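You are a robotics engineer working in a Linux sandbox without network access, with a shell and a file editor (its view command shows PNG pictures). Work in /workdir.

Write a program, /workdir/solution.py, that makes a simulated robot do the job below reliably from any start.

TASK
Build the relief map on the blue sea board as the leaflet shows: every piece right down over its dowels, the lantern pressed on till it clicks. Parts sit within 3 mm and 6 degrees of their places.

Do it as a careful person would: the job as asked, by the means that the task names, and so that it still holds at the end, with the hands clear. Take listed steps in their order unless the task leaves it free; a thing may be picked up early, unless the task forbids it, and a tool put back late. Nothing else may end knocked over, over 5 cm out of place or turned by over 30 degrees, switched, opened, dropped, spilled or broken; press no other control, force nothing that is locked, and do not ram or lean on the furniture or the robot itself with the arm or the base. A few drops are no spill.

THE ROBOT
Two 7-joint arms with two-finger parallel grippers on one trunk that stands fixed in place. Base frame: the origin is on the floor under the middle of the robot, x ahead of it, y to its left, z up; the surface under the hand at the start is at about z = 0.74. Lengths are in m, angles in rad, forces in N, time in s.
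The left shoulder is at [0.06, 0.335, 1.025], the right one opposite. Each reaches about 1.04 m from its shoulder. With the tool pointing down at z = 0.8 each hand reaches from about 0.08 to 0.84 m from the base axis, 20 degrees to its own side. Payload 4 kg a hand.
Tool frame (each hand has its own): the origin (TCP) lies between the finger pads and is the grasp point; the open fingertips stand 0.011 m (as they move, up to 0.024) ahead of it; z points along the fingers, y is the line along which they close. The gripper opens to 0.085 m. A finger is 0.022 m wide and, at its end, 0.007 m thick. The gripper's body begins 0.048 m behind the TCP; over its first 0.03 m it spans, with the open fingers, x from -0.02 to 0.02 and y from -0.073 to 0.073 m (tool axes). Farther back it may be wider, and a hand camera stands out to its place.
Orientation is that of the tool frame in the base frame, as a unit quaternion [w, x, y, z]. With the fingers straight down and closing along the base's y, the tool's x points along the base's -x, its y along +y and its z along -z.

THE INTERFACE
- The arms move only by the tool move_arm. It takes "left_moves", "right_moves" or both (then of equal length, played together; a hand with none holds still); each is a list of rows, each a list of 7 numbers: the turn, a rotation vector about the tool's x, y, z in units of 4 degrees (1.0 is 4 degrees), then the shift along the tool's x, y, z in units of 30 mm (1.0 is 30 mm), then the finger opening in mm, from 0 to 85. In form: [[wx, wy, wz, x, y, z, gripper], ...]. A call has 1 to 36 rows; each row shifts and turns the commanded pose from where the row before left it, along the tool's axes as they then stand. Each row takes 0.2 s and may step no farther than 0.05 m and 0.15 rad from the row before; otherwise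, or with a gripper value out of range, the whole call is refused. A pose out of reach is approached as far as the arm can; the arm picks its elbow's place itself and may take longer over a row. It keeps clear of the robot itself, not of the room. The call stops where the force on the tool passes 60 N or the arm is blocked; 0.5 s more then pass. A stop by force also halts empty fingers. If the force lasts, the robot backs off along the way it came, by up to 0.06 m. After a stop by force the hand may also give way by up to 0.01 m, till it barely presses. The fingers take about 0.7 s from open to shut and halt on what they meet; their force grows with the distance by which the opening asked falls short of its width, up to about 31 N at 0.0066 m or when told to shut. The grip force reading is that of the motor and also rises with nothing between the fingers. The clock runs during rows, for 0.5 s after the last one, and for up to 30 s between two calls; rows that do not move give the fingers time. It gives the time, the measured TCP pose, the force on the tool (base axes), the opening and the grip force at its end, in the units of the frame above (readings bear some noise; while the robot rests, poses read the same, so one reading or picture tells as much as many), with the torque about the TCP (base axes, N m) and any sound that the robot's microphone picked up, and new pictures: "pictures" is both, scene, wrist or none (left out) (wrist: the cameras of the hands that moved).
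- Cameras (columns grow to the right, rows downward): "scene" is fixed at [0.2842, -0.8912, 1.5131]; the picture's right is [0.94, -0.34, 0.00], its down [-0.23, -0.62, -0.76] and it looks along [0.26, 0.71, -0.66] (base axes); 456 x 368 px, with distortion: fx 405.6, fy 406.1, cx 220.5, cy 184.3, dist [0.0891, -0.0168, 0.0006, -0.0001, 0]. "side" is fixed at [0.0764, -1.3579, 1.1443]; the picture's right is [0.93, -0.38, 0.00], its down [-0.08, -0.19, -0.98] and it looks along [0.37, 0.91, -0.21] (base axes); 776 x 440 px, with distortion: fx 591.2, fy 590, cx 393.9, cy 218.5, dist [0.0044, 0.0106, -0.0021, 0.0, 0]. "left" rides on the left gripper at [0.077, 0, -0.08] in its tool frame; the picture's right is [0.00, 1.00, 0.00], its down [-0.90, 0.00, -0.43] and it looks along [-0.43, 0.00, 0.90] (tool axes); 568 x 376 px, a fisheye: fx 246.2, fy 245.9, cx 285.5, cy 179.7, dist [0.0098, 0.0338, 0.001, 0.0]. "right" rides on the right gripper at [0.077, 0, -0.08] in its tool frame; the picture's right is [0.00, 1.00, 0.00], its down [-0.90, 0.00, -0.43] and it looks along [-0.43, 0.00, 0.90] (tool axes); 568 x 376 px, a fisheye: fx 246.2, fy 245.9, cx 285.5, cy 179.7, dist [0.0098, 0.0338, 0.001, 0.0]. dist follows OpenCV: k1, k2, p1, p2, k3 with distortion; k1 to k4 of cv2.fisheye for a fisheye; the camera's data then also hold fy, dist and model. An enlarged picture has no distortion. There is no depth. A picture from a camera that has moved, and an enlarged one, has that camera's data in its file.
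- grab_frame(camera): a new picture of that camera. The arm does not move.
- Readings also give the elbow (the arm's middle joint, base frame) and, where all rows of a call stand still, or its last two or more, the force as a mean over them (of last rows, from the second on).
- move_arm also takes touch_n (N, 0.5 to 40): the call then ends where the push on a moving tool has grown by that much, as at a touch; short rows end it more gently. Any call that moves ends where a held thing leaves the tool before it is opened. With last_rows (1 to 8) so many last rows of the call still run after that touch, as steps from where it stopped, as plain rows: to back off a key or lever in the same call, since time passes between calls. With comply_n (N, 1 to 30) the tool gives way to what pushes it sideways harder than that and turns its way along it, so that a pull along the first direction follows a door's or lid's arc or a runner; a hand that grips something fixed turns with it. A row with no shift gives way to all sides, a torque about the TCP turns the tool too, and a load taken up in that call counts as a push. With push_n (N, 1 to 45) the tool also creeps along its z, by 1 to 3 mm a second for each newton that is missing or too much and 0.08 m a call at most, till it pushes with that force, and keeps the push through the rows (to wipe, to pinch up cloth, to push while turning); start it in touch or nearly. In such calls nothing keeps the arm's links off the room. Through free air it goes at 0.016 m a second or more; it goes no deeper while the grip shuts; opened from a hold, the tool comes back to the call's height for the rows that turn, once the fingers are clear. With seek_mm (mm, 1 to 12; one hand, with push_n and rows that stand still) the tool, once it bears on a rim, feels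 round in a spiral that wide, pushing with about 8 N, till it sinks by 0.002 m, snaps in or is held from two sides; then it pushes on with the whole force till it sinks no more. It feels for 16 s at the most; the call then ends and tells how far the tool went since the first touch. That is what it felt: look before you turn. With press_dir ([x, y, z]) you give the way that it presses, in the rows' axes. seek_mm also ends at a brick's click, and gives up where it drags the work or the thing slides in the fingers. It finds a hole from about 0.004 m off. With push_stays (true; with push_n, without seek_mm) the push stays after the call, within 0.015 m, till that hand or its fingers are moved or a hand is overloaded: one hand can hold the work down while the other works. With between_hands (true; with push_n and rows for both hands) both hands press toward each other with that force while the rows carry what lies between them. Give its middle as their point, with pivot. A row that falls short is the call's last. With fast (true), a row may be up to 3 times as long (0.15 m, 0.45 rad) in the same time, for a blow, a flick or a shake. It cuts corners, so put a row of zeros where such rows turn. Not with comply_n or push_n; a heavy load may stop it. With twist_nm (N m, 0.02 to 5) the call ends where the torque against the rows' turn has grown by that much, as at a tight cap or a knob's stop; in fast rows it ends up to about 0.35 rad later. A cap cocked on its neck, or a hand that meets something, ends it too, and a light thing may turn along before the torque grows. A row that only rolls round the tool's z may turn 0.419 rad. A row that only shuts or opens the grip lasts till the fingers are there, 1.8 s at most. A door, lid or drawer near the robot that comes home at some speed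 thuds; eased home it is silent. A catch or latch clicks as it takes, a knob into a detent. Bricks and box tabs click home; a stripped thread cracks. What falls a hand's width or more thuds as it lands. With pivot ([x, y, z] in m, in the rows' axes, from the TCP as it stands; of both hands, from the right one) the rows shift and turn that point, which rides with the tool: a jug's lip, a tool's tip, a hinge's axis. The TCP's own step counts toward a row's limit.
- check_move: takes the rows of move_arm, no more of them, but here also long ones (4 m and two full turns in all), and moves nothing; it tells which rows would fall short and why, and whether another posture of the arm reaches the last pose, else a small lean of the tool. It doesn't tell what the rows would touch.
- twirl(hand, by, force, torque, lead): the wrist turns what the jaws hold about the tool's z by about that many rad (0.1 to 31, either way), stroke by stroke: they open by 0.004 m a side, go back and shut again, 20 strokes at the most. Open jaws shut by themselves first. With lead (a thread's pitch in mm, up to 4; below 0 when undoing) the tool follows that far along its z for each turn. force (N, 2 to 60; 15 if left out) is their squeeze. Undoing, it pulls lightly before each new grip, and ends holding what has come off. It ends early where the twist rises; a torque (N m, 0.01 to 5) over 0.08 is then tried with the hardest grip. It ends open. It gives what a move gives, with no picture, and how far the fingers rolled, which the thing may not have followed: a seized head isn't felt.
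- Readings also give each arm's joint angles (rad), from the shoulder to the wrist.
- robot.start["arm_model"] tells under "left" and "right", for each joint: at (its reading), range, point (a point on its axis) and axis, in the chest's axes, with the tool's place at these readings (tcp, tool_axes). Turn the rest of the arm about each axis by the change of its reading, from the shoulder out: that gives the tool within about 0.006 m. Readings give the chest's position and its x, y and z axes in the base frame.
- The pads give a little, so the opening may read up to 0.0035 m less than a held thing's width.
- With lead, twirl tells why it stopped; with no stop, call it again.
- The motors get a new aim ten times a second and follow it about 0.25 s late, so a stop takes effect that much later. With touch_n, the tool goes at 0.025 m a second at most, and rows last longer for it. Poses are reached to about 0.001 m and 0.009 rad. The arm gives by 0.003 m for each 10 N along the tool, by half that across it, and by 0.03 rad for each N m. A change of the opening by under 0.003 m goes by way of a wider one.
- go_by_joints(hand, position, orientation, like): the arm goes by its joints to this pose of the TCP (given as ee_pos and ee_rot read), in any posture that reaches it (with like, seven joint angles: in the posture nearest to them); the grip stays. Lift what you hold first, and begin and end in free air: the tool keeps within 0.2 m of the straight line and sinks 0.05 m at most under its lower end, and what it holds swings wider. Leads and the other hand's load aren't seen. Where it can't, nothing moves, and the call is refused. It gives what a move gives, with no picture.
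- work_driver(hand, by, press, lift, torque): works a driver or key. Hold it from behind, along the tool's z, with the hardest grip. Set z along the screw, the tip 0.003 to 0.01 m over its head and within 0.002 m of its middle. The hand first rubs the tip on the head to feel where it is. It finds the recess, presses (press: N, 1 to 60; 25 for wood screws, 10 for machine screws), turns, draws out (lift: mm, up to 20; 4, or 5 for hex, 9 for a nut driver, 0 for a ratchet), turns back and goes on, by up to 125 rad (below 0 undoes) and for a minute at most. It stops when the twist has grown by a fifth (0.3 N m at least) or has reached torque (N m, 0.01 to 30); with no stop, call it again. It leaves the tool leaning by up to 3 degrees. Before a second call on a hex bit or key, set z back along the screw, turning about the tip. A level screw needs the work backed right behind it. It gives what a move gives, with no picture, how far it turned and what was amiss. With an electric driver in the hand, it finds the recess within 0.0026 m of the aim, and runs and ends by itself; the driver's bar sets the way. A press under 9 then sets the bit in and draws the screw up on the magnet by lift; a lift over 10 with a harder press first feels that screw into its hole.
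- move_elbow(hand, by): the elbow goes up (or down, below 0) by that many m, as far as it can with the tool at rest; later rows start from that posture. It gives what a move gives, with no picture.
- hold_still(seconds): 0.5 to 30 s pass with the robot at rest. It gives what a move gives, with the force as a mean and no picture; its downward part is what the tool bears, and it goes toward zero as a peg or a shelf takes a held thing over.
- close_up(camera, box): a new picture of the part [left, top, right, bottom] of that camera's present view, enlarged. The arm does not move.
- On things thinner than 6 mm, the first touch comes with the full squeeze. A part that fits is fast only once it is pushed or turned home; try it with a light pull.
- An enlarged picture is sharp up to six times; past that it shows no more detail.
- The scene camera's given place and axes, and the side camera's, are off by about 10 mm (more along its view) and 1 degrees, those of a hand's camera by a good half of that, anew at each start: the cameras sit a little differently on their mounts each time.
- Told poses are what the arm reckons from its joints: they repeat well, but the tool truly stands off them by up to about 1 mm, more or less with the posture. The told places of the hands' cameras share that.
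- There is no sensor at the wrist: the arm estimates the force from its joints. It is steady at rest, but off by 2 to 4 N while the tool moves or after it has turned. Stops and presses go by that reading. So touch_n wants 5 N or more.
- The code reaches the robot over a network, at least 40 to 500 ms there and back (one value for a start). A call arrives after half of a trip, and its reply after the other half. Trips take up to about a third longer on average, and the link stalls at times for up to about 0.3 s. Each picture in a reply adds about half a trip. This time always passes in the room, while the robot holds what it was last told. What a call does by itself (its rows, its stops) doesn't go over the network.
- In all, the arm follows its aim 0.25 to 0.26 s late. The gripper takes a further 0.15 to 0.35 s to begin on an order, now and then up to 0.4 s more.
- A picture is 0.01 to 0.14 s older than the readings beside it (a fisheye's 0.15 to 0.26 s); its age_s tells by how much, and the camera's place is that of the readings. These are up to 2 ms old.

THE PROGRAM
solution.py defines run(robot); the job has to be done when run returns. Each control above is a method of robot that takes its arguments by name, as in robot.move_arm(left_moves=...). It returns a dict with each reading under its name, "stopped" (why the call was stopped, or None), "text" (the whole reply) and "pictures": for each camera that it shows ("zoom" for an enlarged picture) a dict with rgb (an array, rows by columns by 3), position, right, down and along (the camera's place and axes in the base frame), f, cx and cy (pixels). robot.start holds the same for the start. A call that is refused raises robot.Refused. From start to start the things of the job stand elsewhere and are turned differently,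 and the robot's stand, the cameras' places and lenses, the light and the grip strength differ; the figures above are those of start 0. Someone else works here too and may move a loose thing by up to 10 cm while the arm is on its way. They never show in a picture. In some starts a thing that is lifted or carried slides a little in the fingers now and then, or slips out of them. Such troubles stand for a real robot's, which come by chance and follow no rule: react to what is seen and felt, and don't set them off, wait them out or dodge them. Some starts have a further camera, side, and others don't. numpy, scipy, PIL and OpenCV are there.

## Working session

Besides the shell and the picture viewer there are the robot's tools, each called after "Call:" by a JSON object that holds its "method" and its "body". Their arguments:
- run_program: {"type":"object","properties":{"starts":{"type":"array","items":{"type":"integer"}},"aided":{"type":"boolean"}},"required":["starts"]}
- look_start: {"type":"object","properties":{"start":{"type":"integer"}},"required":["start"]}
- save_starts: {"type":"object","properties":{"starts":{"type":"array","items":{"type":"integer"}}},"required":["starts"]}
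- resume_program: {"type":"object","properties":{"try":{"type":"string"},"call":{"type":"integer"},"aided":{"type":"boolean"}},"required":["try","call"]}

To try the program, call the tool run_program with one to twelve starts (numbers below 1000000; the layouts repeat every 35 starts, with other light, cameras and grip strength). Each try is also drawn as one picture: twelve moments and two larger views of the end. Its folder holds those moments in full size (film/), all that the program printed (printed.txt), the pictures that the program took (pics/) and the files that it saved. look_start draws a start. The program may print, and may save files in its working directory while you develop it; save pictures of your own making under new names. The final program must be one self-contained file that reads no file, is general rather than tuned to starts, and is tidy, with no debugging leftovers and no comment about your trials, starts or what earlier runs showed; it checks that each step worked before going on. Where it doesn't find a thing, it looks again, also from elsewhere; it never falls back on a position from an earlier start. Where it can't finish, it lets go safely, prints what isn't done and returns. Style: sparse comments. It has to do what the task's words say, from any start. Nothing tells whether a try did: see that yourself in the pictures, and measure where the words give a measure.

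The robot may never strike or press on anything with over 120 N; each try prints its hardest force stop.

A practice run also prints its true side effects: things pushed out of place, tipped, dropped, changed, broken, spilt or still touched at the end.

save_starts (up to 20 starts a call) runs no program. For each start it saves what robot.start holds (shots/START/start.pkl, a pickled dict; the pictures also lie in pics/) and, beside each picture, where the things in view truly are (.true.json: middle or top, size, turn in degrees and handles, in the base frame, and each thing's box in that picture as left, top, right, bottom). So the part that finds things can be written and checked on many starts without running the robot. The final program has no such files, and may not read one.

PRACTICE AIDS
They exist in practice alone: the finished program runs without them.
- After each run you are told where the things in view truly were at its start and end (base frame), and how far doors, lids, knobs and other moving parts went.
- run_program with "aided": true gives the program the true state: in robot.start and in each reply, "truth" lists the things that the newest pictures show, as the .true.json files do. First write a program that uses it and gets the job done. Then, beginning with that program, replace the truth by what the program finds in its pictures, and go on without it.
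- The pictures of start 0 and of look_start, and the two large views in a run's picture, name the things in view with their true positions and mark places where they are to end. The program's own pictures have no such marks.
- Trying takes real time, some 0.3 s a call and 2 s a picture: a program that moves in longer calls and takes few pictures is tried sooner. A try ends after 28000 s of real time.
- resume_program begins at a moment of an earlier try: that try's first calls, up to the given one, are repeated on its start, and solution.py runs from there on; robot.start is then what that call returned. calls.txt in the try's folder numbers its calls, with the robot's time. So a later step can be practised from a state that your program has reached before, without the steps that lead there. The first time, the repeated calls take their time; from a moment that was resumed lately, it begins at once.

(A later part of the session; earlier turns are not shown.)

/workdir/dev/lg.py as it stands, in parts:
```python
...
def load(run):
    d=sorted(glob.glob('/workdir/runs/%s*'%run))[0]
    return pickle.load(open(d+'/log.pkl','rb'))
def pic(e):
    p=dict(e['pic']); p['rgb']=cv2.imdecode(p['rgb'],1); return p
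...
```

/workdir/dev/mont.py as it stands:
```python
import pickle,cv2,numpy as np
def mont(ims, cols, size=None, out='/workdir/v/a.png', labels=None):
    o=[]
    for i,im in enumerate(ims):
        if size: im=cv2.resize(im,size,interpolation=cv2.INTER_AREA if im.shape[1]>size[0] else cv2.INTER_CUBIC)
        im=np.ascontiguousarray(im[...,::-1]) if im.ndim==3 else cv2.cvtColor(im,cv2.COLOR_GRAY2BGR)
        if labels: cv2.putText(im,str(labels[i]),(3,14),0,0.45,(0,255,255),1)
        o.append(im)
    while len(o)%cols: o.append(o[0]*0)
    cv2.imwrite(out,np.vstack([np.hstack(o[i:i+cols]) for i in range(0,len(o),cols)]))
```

Call:
{"method": "run_program", "body": {"starts": [1,2,3,5]}}

```text
start 1: the program ran to its end; ended at 1437 s after 484 calls; force stops 0; side effects: none; picture: runs/015_start1/film.png
truly, at the start (base frame, m): long beach layer middle [0.628, 0.379, 0.746], turned -178.0 degrees; middle beach layer middle [0.47, 0.564, 0.746], turned 89.0 degrees; short beach layer middle [0.41, 0.18, 0.746], turned 49.0 degrees; long grass layer middle [0.632, 0.499, 0.746], turned -9.0 degrees; short grass layer middle [0.551, -0.129, 0.746], turned -83.0 degrees; rock layer middle [0.574, -0.22, 0.746], turned 150.0 degrees; long hill layer middle [0.857, 0.537, 0.746], turned -137.0 degrees; short hill layer middle [0.391, 0.067, 0.746], turned -163.0 degrees; snow layer middle [0.379, 0.296, 0.746], turned -146.0 degrees; model tree middle [0.69, -0.255, 0.762], turned 47.0 degrees; model tree middle [0.492, -0.1, 0.762], turned -37.0 degrees; model tree middle [0.856, -0.255, 0.762], turned -117.0 degrees; model tree middle [0.708, -0.028, 0.762], turned -25.0 degrees; castle tower middle [0.689, -0.333, 0.761], turned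 -38.0 degrees; model lighthouse middle [0.637, -0.218, 0.768], turned 92.0 degrees; model bridge middle [0.824, -0.075, 0.751], turned -176.0 degrees
truly, at the end (base frame, m): long beach layer middle [0.679, 0.168, 0.766], turned -90.0 degrees; middle beach layer middle [0.593, 0.24, 0.766], turned -90.0 degrees; short beach layer middle [0.594, 0.097, 0.766], turned -90.0 degrees; long grass layer middle [0.679, 0.17, 0.778], turned -90.0 degrees; short grass layer middle [0.593, 0.226, 0.778], turned -90.0 degrees; rock layer middle [0.593, 0.116, 0.778], turned -90.0 degrees; long hill layer middle [0.679, 0.159, 0.79], turned -90.0 degrees; short hill layer middle [0.594, 0.224, 0.79], turned -90.0 degrees; snow layer middle [0.679, 0.161, 0.802], turned -90.0 degrees; model tree middle [0.593, 0.211, 0.818], turned 96.0 degrees; model tree middle [0.679, 0.27, 0.794], turned 4.0 degrees; model tree middle [0.593, 0.284, 0.794], turned -76.0 degrees; model tree middle [0.679, 0.232, 0.806], turned -86.0 degrees; castle tower middle [0.679, 0.144, 0.829], turned -34.0 degrees; model lighthouse middle [0.593, 0.106, 0.812], turned 123.0 degrees; model bridge middle [0.636, 0.063, 0.783], turned 0.0 degrees
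[273] trouble the boat is not to be seen
[297] trouble the boat is not to be seen
[327] trouble the boat is not to be seen
[478] SETBACK second press True
The relief map is built.
real 2133 s, cpu 178 s, 315 calls, 157 views

start 2: the program ran to its end; ended at 601 s after 176 calls; force stops 0; side effects: none; picture: runs/015_start2/film.png
truly, at the start (base frame, m): long beach layer middle [0.44, 0.31, 0.746], turned -70.0 degrees; middle beach layer middle [0.648, 0.386, 0.746], turned 2.0 degrees; short beach layer middle [0.614, -0.199, 0.746], turned 179.0 degrees; long grass layer middle [0.663, 0.511, 0.746], turned 170.0 degrees; short grass layer middle [0.437, -0.039, 0.746], turned -127.0 degrees; rock layer middle [0.625, -0.374, 0.746], turned -91.0 degrees; long hill layer middle [0.923, 0.38, 0.746], turned -130.0 degrees; short hill layer middle [0.706, -0.365, 0.746], turned 127.0 degrees; snow layer middle [0.657, 0.221, 0.746], turned -15.0 degrees; model tree middle [0.455, -0.3, 0.762], turned 82.0 degrees; model tree middle [0.515, -0.357, 0.762], turned -43.0 degrees; model tree middle [0.517, -0.219, 0.762], turned -176.0 degrees; model tree middle [0.684, -0.46, 0.762], turned 35.0 degrees; castle tower middle [0.71, -0.243, 0.761], turned 140.0 degrees; model lighthouse middle [0.836, -0.456, 0.768], turned -50.0 degrees; model bridge middle [0.803, -0.311, 0.751], turned -71.0 degrees
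truly, at the end (base frame, m): long beach layer middle [0.729, 0.018, 0.766], turned -90.0 degrees; middle beach layer middle [0.643, 0.09, 0.766], turned -90.0 degrees; short beach layer middle [0.643, -0.053, 0.766], turned -90.0 degrees; long grass layer middle [0.729, 0.02, 0.778], turned -90.0 degrees; short grass layer middle [0.642, 0.075, 0.778], turned -90.0 degrees; rock layer middle [0.643, -0.033, 0.778], turned -90.0 degrees; long hill layer middle [0.923, 0.38, 0.746], turned -130.0 degrees; short hill layer middle [0.682, 0.025, 0.766], turned -92.0 degrees; snow layer middle [0.655, 0.221, 0.746], turned -15.0 degrees; model tree middle [0.455, -0.3, 0.762], turned 82.0 degrees; model tree middle [0.515, -0.357, 0.762], turned -43.0 degrees; model tree middle [0.517, -0.219, 0.762], turned -176.0 degrees; model tree middle [0.684, -0.46, 0.762], turned 35.0 degrees; castle tower middle [0.71, -0.243, 0.761], turned 140.0 degrees; model lighthouse middle [0.836, -0.456, 0.768], turned -50.0 degrees; model bridge middle [0.803, -0.311, 0.751], turned -71.0 degrees
[165] trouble there is no way to take the short hill
[165] trouble there is no way to take the short hill
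[167] trouble there is no way to take the short hill
[167] trouble there is no way to take the short hill
[167] trouble there is no way to take the short hill
[169] trouble there is no way to take the short hill
[169] trouble there is no way to take the short hill
[169] trouble there is no way to take the short hill
[171] trouble there is no way to take the short hill
[171] trouble there is no way to take the short hill
[171] trouble there is no way to take the short hill
[173] trouble there is no way to take the short hill
[173] trouble there is no way to take the short hill
[173] trouble there is no way to take the short hill
[175] trouble there is no way to take the short hill
Stopping: the short hill could not be put in its place.
Not done: short hill, long hill, boat, snow, bridge, lighthouse, tower, tree, tree, tree, tree, lantern
real 1357 s, cpu 618 s, 106 calls, 65 views

start 3: the program ran to its end; ended at 877 s after 241 calls; force stops 0; side effects: none; picture: runs/015_start3/film.png
truly, at the start (base frame, m): long beach layer middle [0.63, 0.243, 0.746], turned 177.0 degrees; middle beach layer middle [0.508, 0.394, 0.746], turned 85.0 degrees; short beach layer middle [0.456, -0.256, 0.746], turned 120.0 degrees; long grass layer middle [0.78, 0.348, 0.746], turned -2.0 degrees; short grass layer middle [0.602, -0.276, 0.746], turned -57.0 degrees; rock layer middle [0.68, -0.388, 0.746], turned -61.0 degrees; long hill layer middle [0.875, 0.432, 0.746], turned 177.0 degrees; short hill layer middle [0.479, 0.03, 0.746], turned 92.0 degrees; snow layer middle [0.635, 0.462, 0.746], turned -176.0 degrees; model tree middle [0.464, -0.376, 0.762], turned -114.0 degrees; model tree middle [0.84, -0.305, 0.762], turned 128.0 degrees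; model tree middle [0.561, -0.188, 0.762], turned 86.0 degrees; model tree middle [0.682, -0.243, 0.762], turned 82.0 degrees; castle tower middle [0.66, -0.497, 0.761], turned -132.0 degrees; model lighthouse middle [0.815, -0.443, 0.768], turned 98.0 degrees; model bridge middle [0.775, -0.191, 0.751], turned 136.0 degrees
truly, at the end (base frame, m): long beach layer middle [0.729, 0.017, 0.766], turned -90.0 degrees; middle beach layer middle [0.643, 0.09, 0.766], turned -90.0 degrees; short beach layer middle [0.643, -0.052, 0.766], turned -90.0 degrees; long grass layer middle [0.78, 0.348, 0.746], turned -2.0 degrees; short grass layer middle [0.678, 0.064, 0.774], turned -87.0 degrees; rock layer middle [0.642, -0.034, 0.778], turned -90.0 degrees; long hill layer middle [0.875, 0.432, 0.746], turned 177.0 degrees; short hill layer middle [0.48, 0.031, 0.746], turned 93.0 degrees; snow layer middle [0.635, 0.462, 0.746], turned -176.0 degrees; model tree middle [0.464, -0.376, 0.762], turned -114.0 degrees; model tree middle [0.84, -0.305, 0.762], turned 128.0 degrees; model tree middle [0.561, -0.188, 0.762], turned 86.0 degrees; model tree middle [0.682, -0.243, 0.762], turned 82.0 degrees; castle tower middle [0.66, -0.497, 0.761], turned -132.0 degrees; model lighthouse middle [0.815, -0.443, 0.768], turned 98.0 degrees; model bridge middle [0.775, -0.191, 0.751], turned 136.0 degrees
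[230] trouble there is no way to take the short grass
[230] trouble there is no way to take the short grass
[232] trouble there is no way to take the short grass
[232] trouble there is no way to take the short grass
[232] trouble there is no way to take the short grass
[234] trouble there is no way to take the short grass
[234] trouble there is no way to take the short grass
[234] trouble there is no way to take the short grass
[236] trouble there is no way to take the short grass
[236] trouble there is no way to take the short grass
[236] trouble there is no way to take the short grass
[238] trouble there is no way to take the short grass
[238] trouble there is no way to take the short grass
[238] trouble there is no way to take the short grass
[240] trouble there is no way to take the short grass
Stopping: the short grass could not be put in its place.
Not done: short grass, long grass, short hill, long hill, boat, snow, bridge, lighthouse, tower, tree, tree, tree, tree, lantern
real 1424 s, cpu 295 s, 151 calls, 77 views

start 5: the program ran to its end; ended at 2616 s after 917 calls; force stops 0; side effects: none; picture: runs/015_start5/film.png
truly, at the start (base frame, m): long beach layer middle [0.597, 0.328, 0.746], turned -1.0 degrees; middle beach layer middle [0.768, 0.595, 0.746], turned -4.0 degrees; short beach layer middle [0.529, -0.083, 0.746], turned -175.0 degrees; long grass layer middle [0.857, 0.433, 0.746], turned 180.0 degrees; short grass layer middle [0.67, -0.138, 0.746], turned 124.0 degrees; rock layer middle [0.786, -0.292, 0.746], turned 67.0 degrees; long hill layer middle [0.684, 0.493, 0.746], turned -160.0 degrees; short hill layer middle [0.624, -0.318, 0.746], turned -148.0 degrees; snow layer middle [0.466, 0.45,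 0.746], turned 96.0 degrees; model tree middle [0.597, -0.251, 0.762], turned 86.0 degrees; model tree middle [0.653, -0.221, 0.762], turned -50.0 degrees; model tree middle [0.367, -0.261, 0.762], turned -154.0 degrees; model tree middle [0.592, -0.146, 0.762], turned -18.0 degrees; castle tower middle [0.421, -0.059, 0.761], turned -152.0 degrees; model lighthouse middle [0.671, -0.421, 0.768], turned 171.0 degrees; model bridge middle [0.858, -0.13, 0.751], turned 160.0 degrees
truly, at the end (base frame, m): long beach layer middle [0.729, 0.118, 0.766], turned -90.0 degrees; middle beach layer middle [0.643, 0.189, 0.766], turned -90.0 degrees; short beach layer middle [0.643, 0.048, 0.766], turned -90.0 degrees; long grass layer middle [0.729, 0.12, 0.778], turned -90.0 degrees; short grass layer middle [0.643, 0.175, 0.778], turned -90.0 degrees; rock layer middle [0.643, 0.066, 0.778], turned -90.0 degrees; long hill layer middle [0.729, 0.11, 0.79], turned -90.0 degrees; short hill layer middle [0.643, 0.175, 0.79], turned -90.0 degrees; snow layer middle [0.729, 0.111, 0.802], turned -90.0 degrees; model tree middle [0.643, 0.234, 0.794], turned 51.0 degrees; model tree middle [0.643, 0.161, 0.818], turned -10.0 degrees; model tree middle [0.729, 0.219, 0.794], turned -99.0 degrees; model tree middle [0.729, 0.182, 0.806], turned -31.0 degrees; castle tower middle [0.729, 0.093, 0.829], turned -128.0 degrees; model lighthouse middle [0.643, 0.056, 0.812], turned -133.0 degrees; model bridge middle [0.686, 0.014, 0.783], turned 180.0 degrees
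[161] trouble the rock is not to be seen
[238] trouble the rock is not where it was
[272] trouble the rock is not where it was
[301] trouble the rock is not where it was
[368] trouble the rock is not where it was
[378] trouble the rock is not where it was
[444] trouble the rock is not to be seen
[466] trouble the rock is not where it was
[692] trouble the boat is not to be seen
[732] trouble the boat is not to be seen
[760] trouble the boat is not to be seen
[770] trouble the boat is not where it was
The relief map is built.
real 3692 s, cpu 389 s, 523 calls, 381 views
```

```bash
cd /workdir/runs; cut -c1-170 015_start2/notes.txt | head -90
```

```text
[10] calibration 4 0.6892513744869979 [667.54  18.22 757.35]
[12] leaflet (-55.8 170.3 -22.6 | 0.0 -0.0 1.6) 0.752913752913753 429
[15] riddle white [0.84 0.09 0.75] 74 []
[16] riddle shade [0.84 0.14 0.75] 22 []
[19] riddle green [ 0.43 -0.02  0.75] 69 ['short grass']
[22] riddle walnut [ 0.56 -0.26  0.75] 18 ['short beach', 'tree', 'tree', 'boat']
[23] riddle shade [0.25 0.03 0.75] 38 []
[24] riddle shade [ 0.59 -0.17  0.75] 36 ['short grass', 'tree']
[33] calibration 8 1.1097509422470628 [667.03  19.48 761.11]
[39] missing []
[39] == short beach
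[39] plan 0.1 direct
[41] take right lean 10 roll 0 moved (2.4 1.9 -0.1 | -0.0 -0.0 -0.4)
[43] width 53.9 of 53.6 (0.3 0.2 -0.6 | 0.2 -0.1 -0.1) [-1.   0.1  1.1] None
[45]   hold 1.00 150 (-0.5 0.5 0.1 | -0.0 0.0 -0.2)
[45]   board 0.96 28 (-0.3 0.3 0.1 | -0.0 -0.0 0.0)
[46]   off (0.0 -0.5 38.9 | 0.1 -0.2 -0.3) down None (-0.2 0.5 0.6 | 0.1 0.3 0.0) [-0.7 -0.4  1.7]
[49]   set short beach 1.00 141 (0.5 0.3 0.6 | 0.0 0.0 0.1) board 0.99 79 (-0.6 0.2 0.0 | 0.0 -0.0 -0.0)
[49] == middle beach
[49] plan 0.1 direct
[52] take left lean 10 roll 0 moved (-0.5 2.2 3.5 | -0.0 0.0 0.9)
[54] width 52.8 of 52.2 (-0.7 -0.8 -0.5 | 0.1 0.1 -0.1) [-0.4 -0.8  1.1] None
[55] chaos
[57] SETBACK DROP middle beach [0.65 0.2  0.87] 119.7 False
[58] trouble the middle beach slipped out
[61] riddle sand [0.66 0.22 0.75] 131 []
[62] riddle sand [0.45 0.29 0.75] 77 []
[63] riddle white [0.84 0.28 0.75] 21 []
[67] examine middle beach [0.65 0.22 0.77] 1.00 405 [0.65 0.22 0.76] tilt 6
[67] rescue 1.3
[69] take left lean 10 roll 0 moved (0.4 0.3 2.3 | -0.4 -0.7 -0.1)
[71] width 52.8 of 52.3 (-0.3 0.6 -1.6 | -0.3 -0.0 -0.0) [-0.7  0.1  3. ] None
[71] lay down [0.51 0.36 0.75] lean 10 roll 0 tilt 6
[73]   hold 1.00 122 (0.3 1.0 -0.8 | -0.1 0.1 -1.0)
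[74] put down [0.5  0.36 0.76] (0.3 0.2 1.1 | 0.4 0.3 0.0)
[82] examine middle beach [0.5  0.36 0.77] 1.00 372 [0.51 0.35 0.75] tilt 3
[82] rescue 1.2
[84] take left lean 20 roll -0 moved (0.9 0.3 2.2 | 1.8 0.4 -0.2)
[86] width 52.4 of 52.6 (0.2 -0.7 0.2 | 0.2 0.2 -0.1) [ 1.2  0.1 -0.8] None
[86] lay down [0.54 0.39 0.74] lean 20 roll -0 tilt 3
[88]   hold 1.00 140 (-0.1 -0.5 -0.1 | 0.0 0.0 -0.4)
[89] put down [0.54 0.37 0.77] (-0.5 0.9 0.7 | -0.3 0.2 -0.4)
[97] examine middle beach [0.53 0.38 0.77] 1.00 372 [0.54 0.39 0.75] tilt 3
[97] plan 0.2 direct
[99] take left lean 30 roll -3 moved (-1.6 0.1 2.0 | -1.9 0.7 0.3)
[101] width 52.8 of 52.2 (-0.3 0.1 0.7 | 0.4 -0.0 -0.1) [-0.4 -0.7 -0.1] None
[103]   hold 1.00 116 (0.1 -0.2 0.1 | -0.0 -0.0 0.0)
[103]   board 0.97 167 (-0.4 0.9 0.2 | -0.1 -0.0 0.1)
[104]   off (0.7 -2.0 50.8 | 0.0 -0.1 -0.2) down None (0.5 0.5 0.6 | 0.1 -0.1 -0.0) [-2.5  1.6  4.4]
[107]   set middle beach 0.99 151 (0.5 0.4 0.7 | -0.7 -0.0 -0.0) board 0.98 122 (-0.5 0.8 0.0 | -0.0 -0.0 0.1)
[107] == long beach
[107] plan 0.4 direct
[110] take right lean 30 roll -0 moved (-2.1 0.9 0.6 | 0.0 0.0 -0.1)
[112] width 53.9 of 53.8 (0.0 0.1 -1.6 | 0.5 0.2 -0.0) [0.4 0.9 3.3] None
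[114]   hold 0.80 153 (-1.0 0.3 -2.0 | 2.2 -0.7 -2.9)
[114]   board 0.94 145 (-0.4 0.7 -0.1 | -0.1 0.1 -0.0)
[116]   off (-1.1 -1.6 61.3 | 2.5 -0.9 -2.9) down None (0.3 -0.0 2.0 | -0.2 -0.1 0.1) [0.7 0.1 1.1]
[119]   set long beach 0.95 188 (-0.1 -0.3 0.7 | -0.9 0.0 0.1) board 0.88 274 (0.1 0.7 0.2 | -0.0 -0.0 -0.1)
[119] == rock
[119] plan 0.0 direct
[121] take right lean 20 roll 0 moved (0.2 0.8 0.5 | 0.0 -0.0 0.1)
[123] width 34.8 of 34.9 (0.3 -0.4 -0.7 | -0.1 -0.2 0.3) [-0.2 -0.1  0. ] None
[125]   hold 1.00 72 (-0.1 -0.1 0.3 | -0.0 -0.0 -0.0)
[125]   board 0.96 27 (-0.5 0.4 0.0 | -0.0 -0.0 -0.0)
[126]   off (0.5 -1.3 28.3 | 0.1 0.5 0.3) down None (-0.3 -0.1 0.7 | -0.1 -0.0 -0.1) [-0.5  0.1  2.8]
[129]   set rock 1.00 97 (-0.6 -0.0 1.5 | 0.3 0.1 -0.1) board 0.98 45 (-0.5 0.2 0.1 | -0.0 -0.0 -0.0)
[129] == short grass
[129] plan 0.0 direct
[132] take left lean 20 roll 0 moved (0.6 1.1 1.0 | -0.0 0.0 -0.4)
[134] width 42.5 of 42.0 (-0.1 -0.2 -0.6 | -0.0 0.1 0.2) [-0.4 -2.   0.8] None
[136]   hold 1.00 92 (0.1 -0.1 0.2 | -0.0 -0.0 0.2)
[136]   board 1.00 43 (-0.1 0.5 0.0 | -0.0 0.0 0.1)
[137]   off (0.2 -0.6 39.8 | 0.4 0.1 -0.1) down None (0.6 0.4 0.7 | -0.0 -0.1 -0.1) [0.1 0.6 5.7]
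[140]   set short grass 0.97 105 (0.8 0.4 2.0 | -0.2 -1.1 -0.2) board 1.00 90 (-0.1 0.6 0.2 | -0.0 -0.0 0.0)
[140] == long grass
[140] plan 2.5 direct
[142] take left lean -15 roll -0 moved (-0.7 -0.6 0.6 | 0.0 0.1 -0.2)
[144] width 48.0 of 47.5 (0.8 -0.3 -2.0 | 0.1 -0.5 -0.2) [-0.2 -0.7  2.3] None
[146]   hold 0.95 189 (-0.2 -0.1 0.2 | 0.0 0.0 -0.1)
[146]   board 0.65 46 (0.4 0.4 0.1 | 0.0 -0.0 -0.0)
[147]   off (-0.9 -0.7 51.1 | 0.4 0.1 0.3) down None (-0.0 0.3 0.4 | -0.0 -0.1 -0.3) [-1.1  0.2  3.3]
[150]   set long grass 0.81 180 (-1.2 0.0 2.1 | -0.3 1.0 0.1) board 0.90 140 (0.7 0.6 0.1 | -0.0 -0.1 -0.1)
[150] == short hill
[150] plan 0.0 direct
[153] take right lean 20 roll -0 moved (1.1 0.4 0.1 | 0.0 -0.0 0.1)
[155] width 31.9 of 32.1 (0.3 0.0 0.3 | 0.2 0.2 -0.0) [ 0.6 -0.6  0.8] None
[156] chaos
[158] SETBACK DROP short hill [0.69 0.02 0.89] 393.5 False
[159] trouble the short hill slipped out
[165] examine short hill [0.68 0.02 0.77] 0.71 203 [0.68 0.03 0.77] tilt 2
```

```bash
cd /workdir/runs; cut -c1-170 015_start3/notes.txt | grep -v "^\[.*\]   \(hold\|board\|off\|set\)" | head -90
```

```text
[10] calibration 4 0.43421163407891006 [667.04  19.13 759.49]
[12] leaflet (31.2 186.6 -20.9 | -0.0 0.0 0.9) 0.75 408
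[17] riddle shade [0.25 0.16 0.75] 18 []
[20] riddle shade [ 0.25 -0.02  0.75] 58 []
[29] calibration 8 0.5226894746445598 [666.76  19.34 760.35]
[35] missing []
[35] == short beach
[35] plan 0.1 direct
[37] take right lean 10 roll -0 moved (0.2 -0.3 0.2 | -0.0 0.0 0.1)
[39] width 54.0 of 53.6 (-0.2 0.6 -0.8 | -0.2 -0.2 0.1) [ 0.4  0.  -1.4] None
[45] == middle beach
[45] plan 0.0 direct
[48] take left lean 20 roll 0 moved (1.8 1.7 0.5 | -0.0 0.0 0.2)
[50] width 52.0 of 52.2 (-0.1 -0.8 -0.8 | 0.4 -0.2 0.0) [0.  0.2 2.7] None
[56] == long beach
[56] plan 0.7 direct
[60] take right lean 40 roll 0 moved (1.1 -1.6 -0.1 | -0.0 0.0 0.1)
[62] width 54.9 of 53.8 (-0.2 -0.4 0.3 | -0.3 -0.1 0.2) [ 1.6 -0.8  0. ] None
[68] == rock
[68] plan 0.1 direct
[70] take right lean 10 roll 0 moved (0.1 0.2 0.7 | 0.0 -0.0 0.1)
[72] width 34.8 of 34.9 (0.3 -0.7 -0.5 | -0.1 0.3 0.1) [-1.2 -1.7 -1.6] None
[73] chaos
[75] SETBACK DROP rock [ 0.64 -0.03  0.85] 202.1 False
[76] trouble the rock slipped out
[82] examine rock [ 0.64 -0.03  0.77] 1.00 250 [ 0.64 -0.03  0.79] tilt 34
[82] rescue 0.9
[85] take left lean -0 roll -15 moved (0.2 0.0 0.3 | 0.5 -0.0 0.4)
[87] width 36.0 of 37.6 (-0.3 -1.1 -0.4 | 0.1 -0.2 0.1) [-0.1  0.   0.1] None
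[87] lay down [ 0.39 -0.    0.75] lean -15 roll 0 tilt 15
[89] lay down [ 0.39 -0.    0.75] lean -10 roll -0 tilt 13
[91] put down [ 0.39 -0.01  0.77] (0.4 -0.1 1.0 | 0.1 -0.1 -0.2)
[99] examine rock [0.39 0.03 0.75] 0.88 242 [ 0.39 -0.    0.75] tilt 179
[99] rescue 8.4
[103] take right lean 60 roll -0 moved (-0.0 -0.3 -0.4 | -0.4 -0.2 -0.1)
[105] width 58.8 of 58.8 (0.1 -0.6 0.6 | 0.1 0.2 -0.1) [0.  0.3 2.9] None
[105] lay down [ 0.38 -0.01  0.79] lean -55 roll -0 tilt 65
[109] put down [ 0.38 -0.02  0.79] (2.3 -0.0 1.1 | 0.1 -0.0 0.0)
[118] examine rock [0.38 0.03 0.75] 0.93 234 [0.37 0.05 0.75] tilt 178
[118] rescue 8.0
[122] take right lean 50 roll 0 moved (1.0 -0.6 -0.9 | -0.6 0.4 -0.2)
[124] width 34.8 of 34.9 (0.6 0.4 -0.7 | 0.0 0.1 -0.1) [ 0.  -0.1  2.6] None
[124] lay down [ 0.39 -0.01  0.8 ] lean -70 roll 0 tilt 62
[128] put down [ 0.4  -0.03  0.82] (1.3 -0.1 0.1 | 0.0 0.2 0.0)
[136] examine rock [0.44 0.02 0.75] 0.85 264 [0.43 0.02 0.76] tilt 90
[136] rescue 1.3
[140] take left lean 0 roll 0 moved (1.5 -0.7 0.6 | -0.4 0.2 0.1)
[142] width 12.0 of 12.0 (0.2 -0.3 -1.4 | -0.2 -0.2 0.1) [ 0.5  0.3 -1. ] None
[142] lay down [ 0.39 -0.02  0.75] lean 0 roll -50 tilt 40
[145] put down [ 0.38 -0.04  0.78] (0.7 0.9 -0.3 | 0.2 0.0 -0.2)
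[154] examine rock [ 0.41 -0.01  0.75] 0.84 236 [ 0.39 -0.02  0.75] tilt 175
[154] rescue 4.9
[156] take right lean 60 roll 0 moved (-0.1 0.7 -1.1 | -0.9 0.5 -0.4)
[158] width 34.5 of 34.9 (-0.5 -0.7 -0.1 | -0.0 0.0 0.0) [ 0.8  1.7 -0.4] None
[158] lay down [ 0.38 -0.02  0.77] lean -55 roll -0 tilt 65
[162] put down [ 0.4  -0.03  0.79] (1.5 -0.0 -0.1 | 0.1 0.1 0.1)
[170] examine rock [ 0.41 -0.02  0.75] 0.81 237 [ 0.39 -0.03  0.75] tilt 176
[170] rescue 5.0
[172] take right lean 60 roll 0 moved (-1.1 0.6 -1.5 | -1.0 -0.2 -0.2)
[174] width 34.1 of 34.9 (0.9 -0.3 -0.6 | 0.0 0.1 -0.4) [-0.6 -0.5 -0.3] None
[174] lay down [0.39 0.   0.78] lean -55 roll -0 tilt 66
[177] lay down [0.39 0.   0.78] lean -55 roll -0 tilt 65
[179] put down [0.38 0.03 0.79] (1.4 -0.5 0.3 | -0.2 -0.2 0.0)
[187] examine rock [0.39 0.03 0.75] 1.00 222 [0.38 0.02 0.75] tilt 0
[187] plan 0.0 direct
[189] take right lean 20 roll 0 moved (0.1 0.3 0.3 | 0.0 -0.0 0.4)
[191] width 34.8 of 34.9 (-0.2 -0.0 -0.7 | 0.1 0.2 -0.1) [0.6 2.1 0.1] None
[192] chaos
[194] SETBACK DROP rock [ 0.5  -0.01  0.85] 612.8 False
[195] trouble the rock slipped out
[201] examine rock [ 0.53 -0.03  0.75] 1.00 226 [ 0.52 -0.03  0.75] tilt 1
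[201] plan 1.7 direct
[204] take left lean 10 roll 0 moved (0.3 0.1 0.5 | 0.0 0.0 0.1)
[206] width 35.2 of 34.9 (0.1 -0.8 -0.7 | 0.3 -0.1 -0.2) [0.1 0.3 1.7] None
[215] == short grass
[215] plan 0.0 direct
[218] take right lean 20 roll 0 moved (0.2 0.7 0.1 | 0.0 -0.0 0.0)
[220] width 42.4 of 42.0 (0.2 -0.6 -0.2 | -0.0 0.1 -0.2) [-0.4  1.1 -0.4] None
[221] chaos
[223] SETBACK DROP short grass [0.64 0.07 0.88] 686.6 False
[224] trouble the short grass slipped out
[230] examine short grass [0.68 0.07 0.77] 0.96 307 [0.68 0.06 0.78] tilt 21
[230] trouble there is no way to take the short grass
[230] trouble there is no way to take the short grass
[232] check board 0.92 501 (-0.4 -0.3 0.1 | -0.0 0.0 0.0)
[232] trouble there is no way to take the short grass
[232] trouble there is no way to take the short grass
[232] trouble there is no way to take the short grass
[234] check board 0.91 501 (-0.3 -0.4 0.2 | -0.1 0.0 -0.0)
[234] trouble there is no way to take the short grass
```

```bash
cd /workdir/dev; export OMP_NUM_THREADS=1 OPENBLAS_NUM_THREADS=1; cat > m2.py <<'E'
from lg import *
ims=[];labs=[]
for a in sys.argv[1:]:
    run,ns=a.split(':'); L=load(run)
    for n in map(int,ns.split(',')):
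        e=min(L['views'],key=lambda e:abs(e['n']-n)); ims.append(pic(e)['rgb']); labs.append('%s %d'%(run[-3:],e['n']))
mont(ims,min(4,len(ims)),(380,380) if len(ims)>3 else (500,500),labels=labs)
E
python m2.py 015_start2:163,165,80,82 015_start3:228,230,80,82,97,99,116,118
```

```text
(no output)
```

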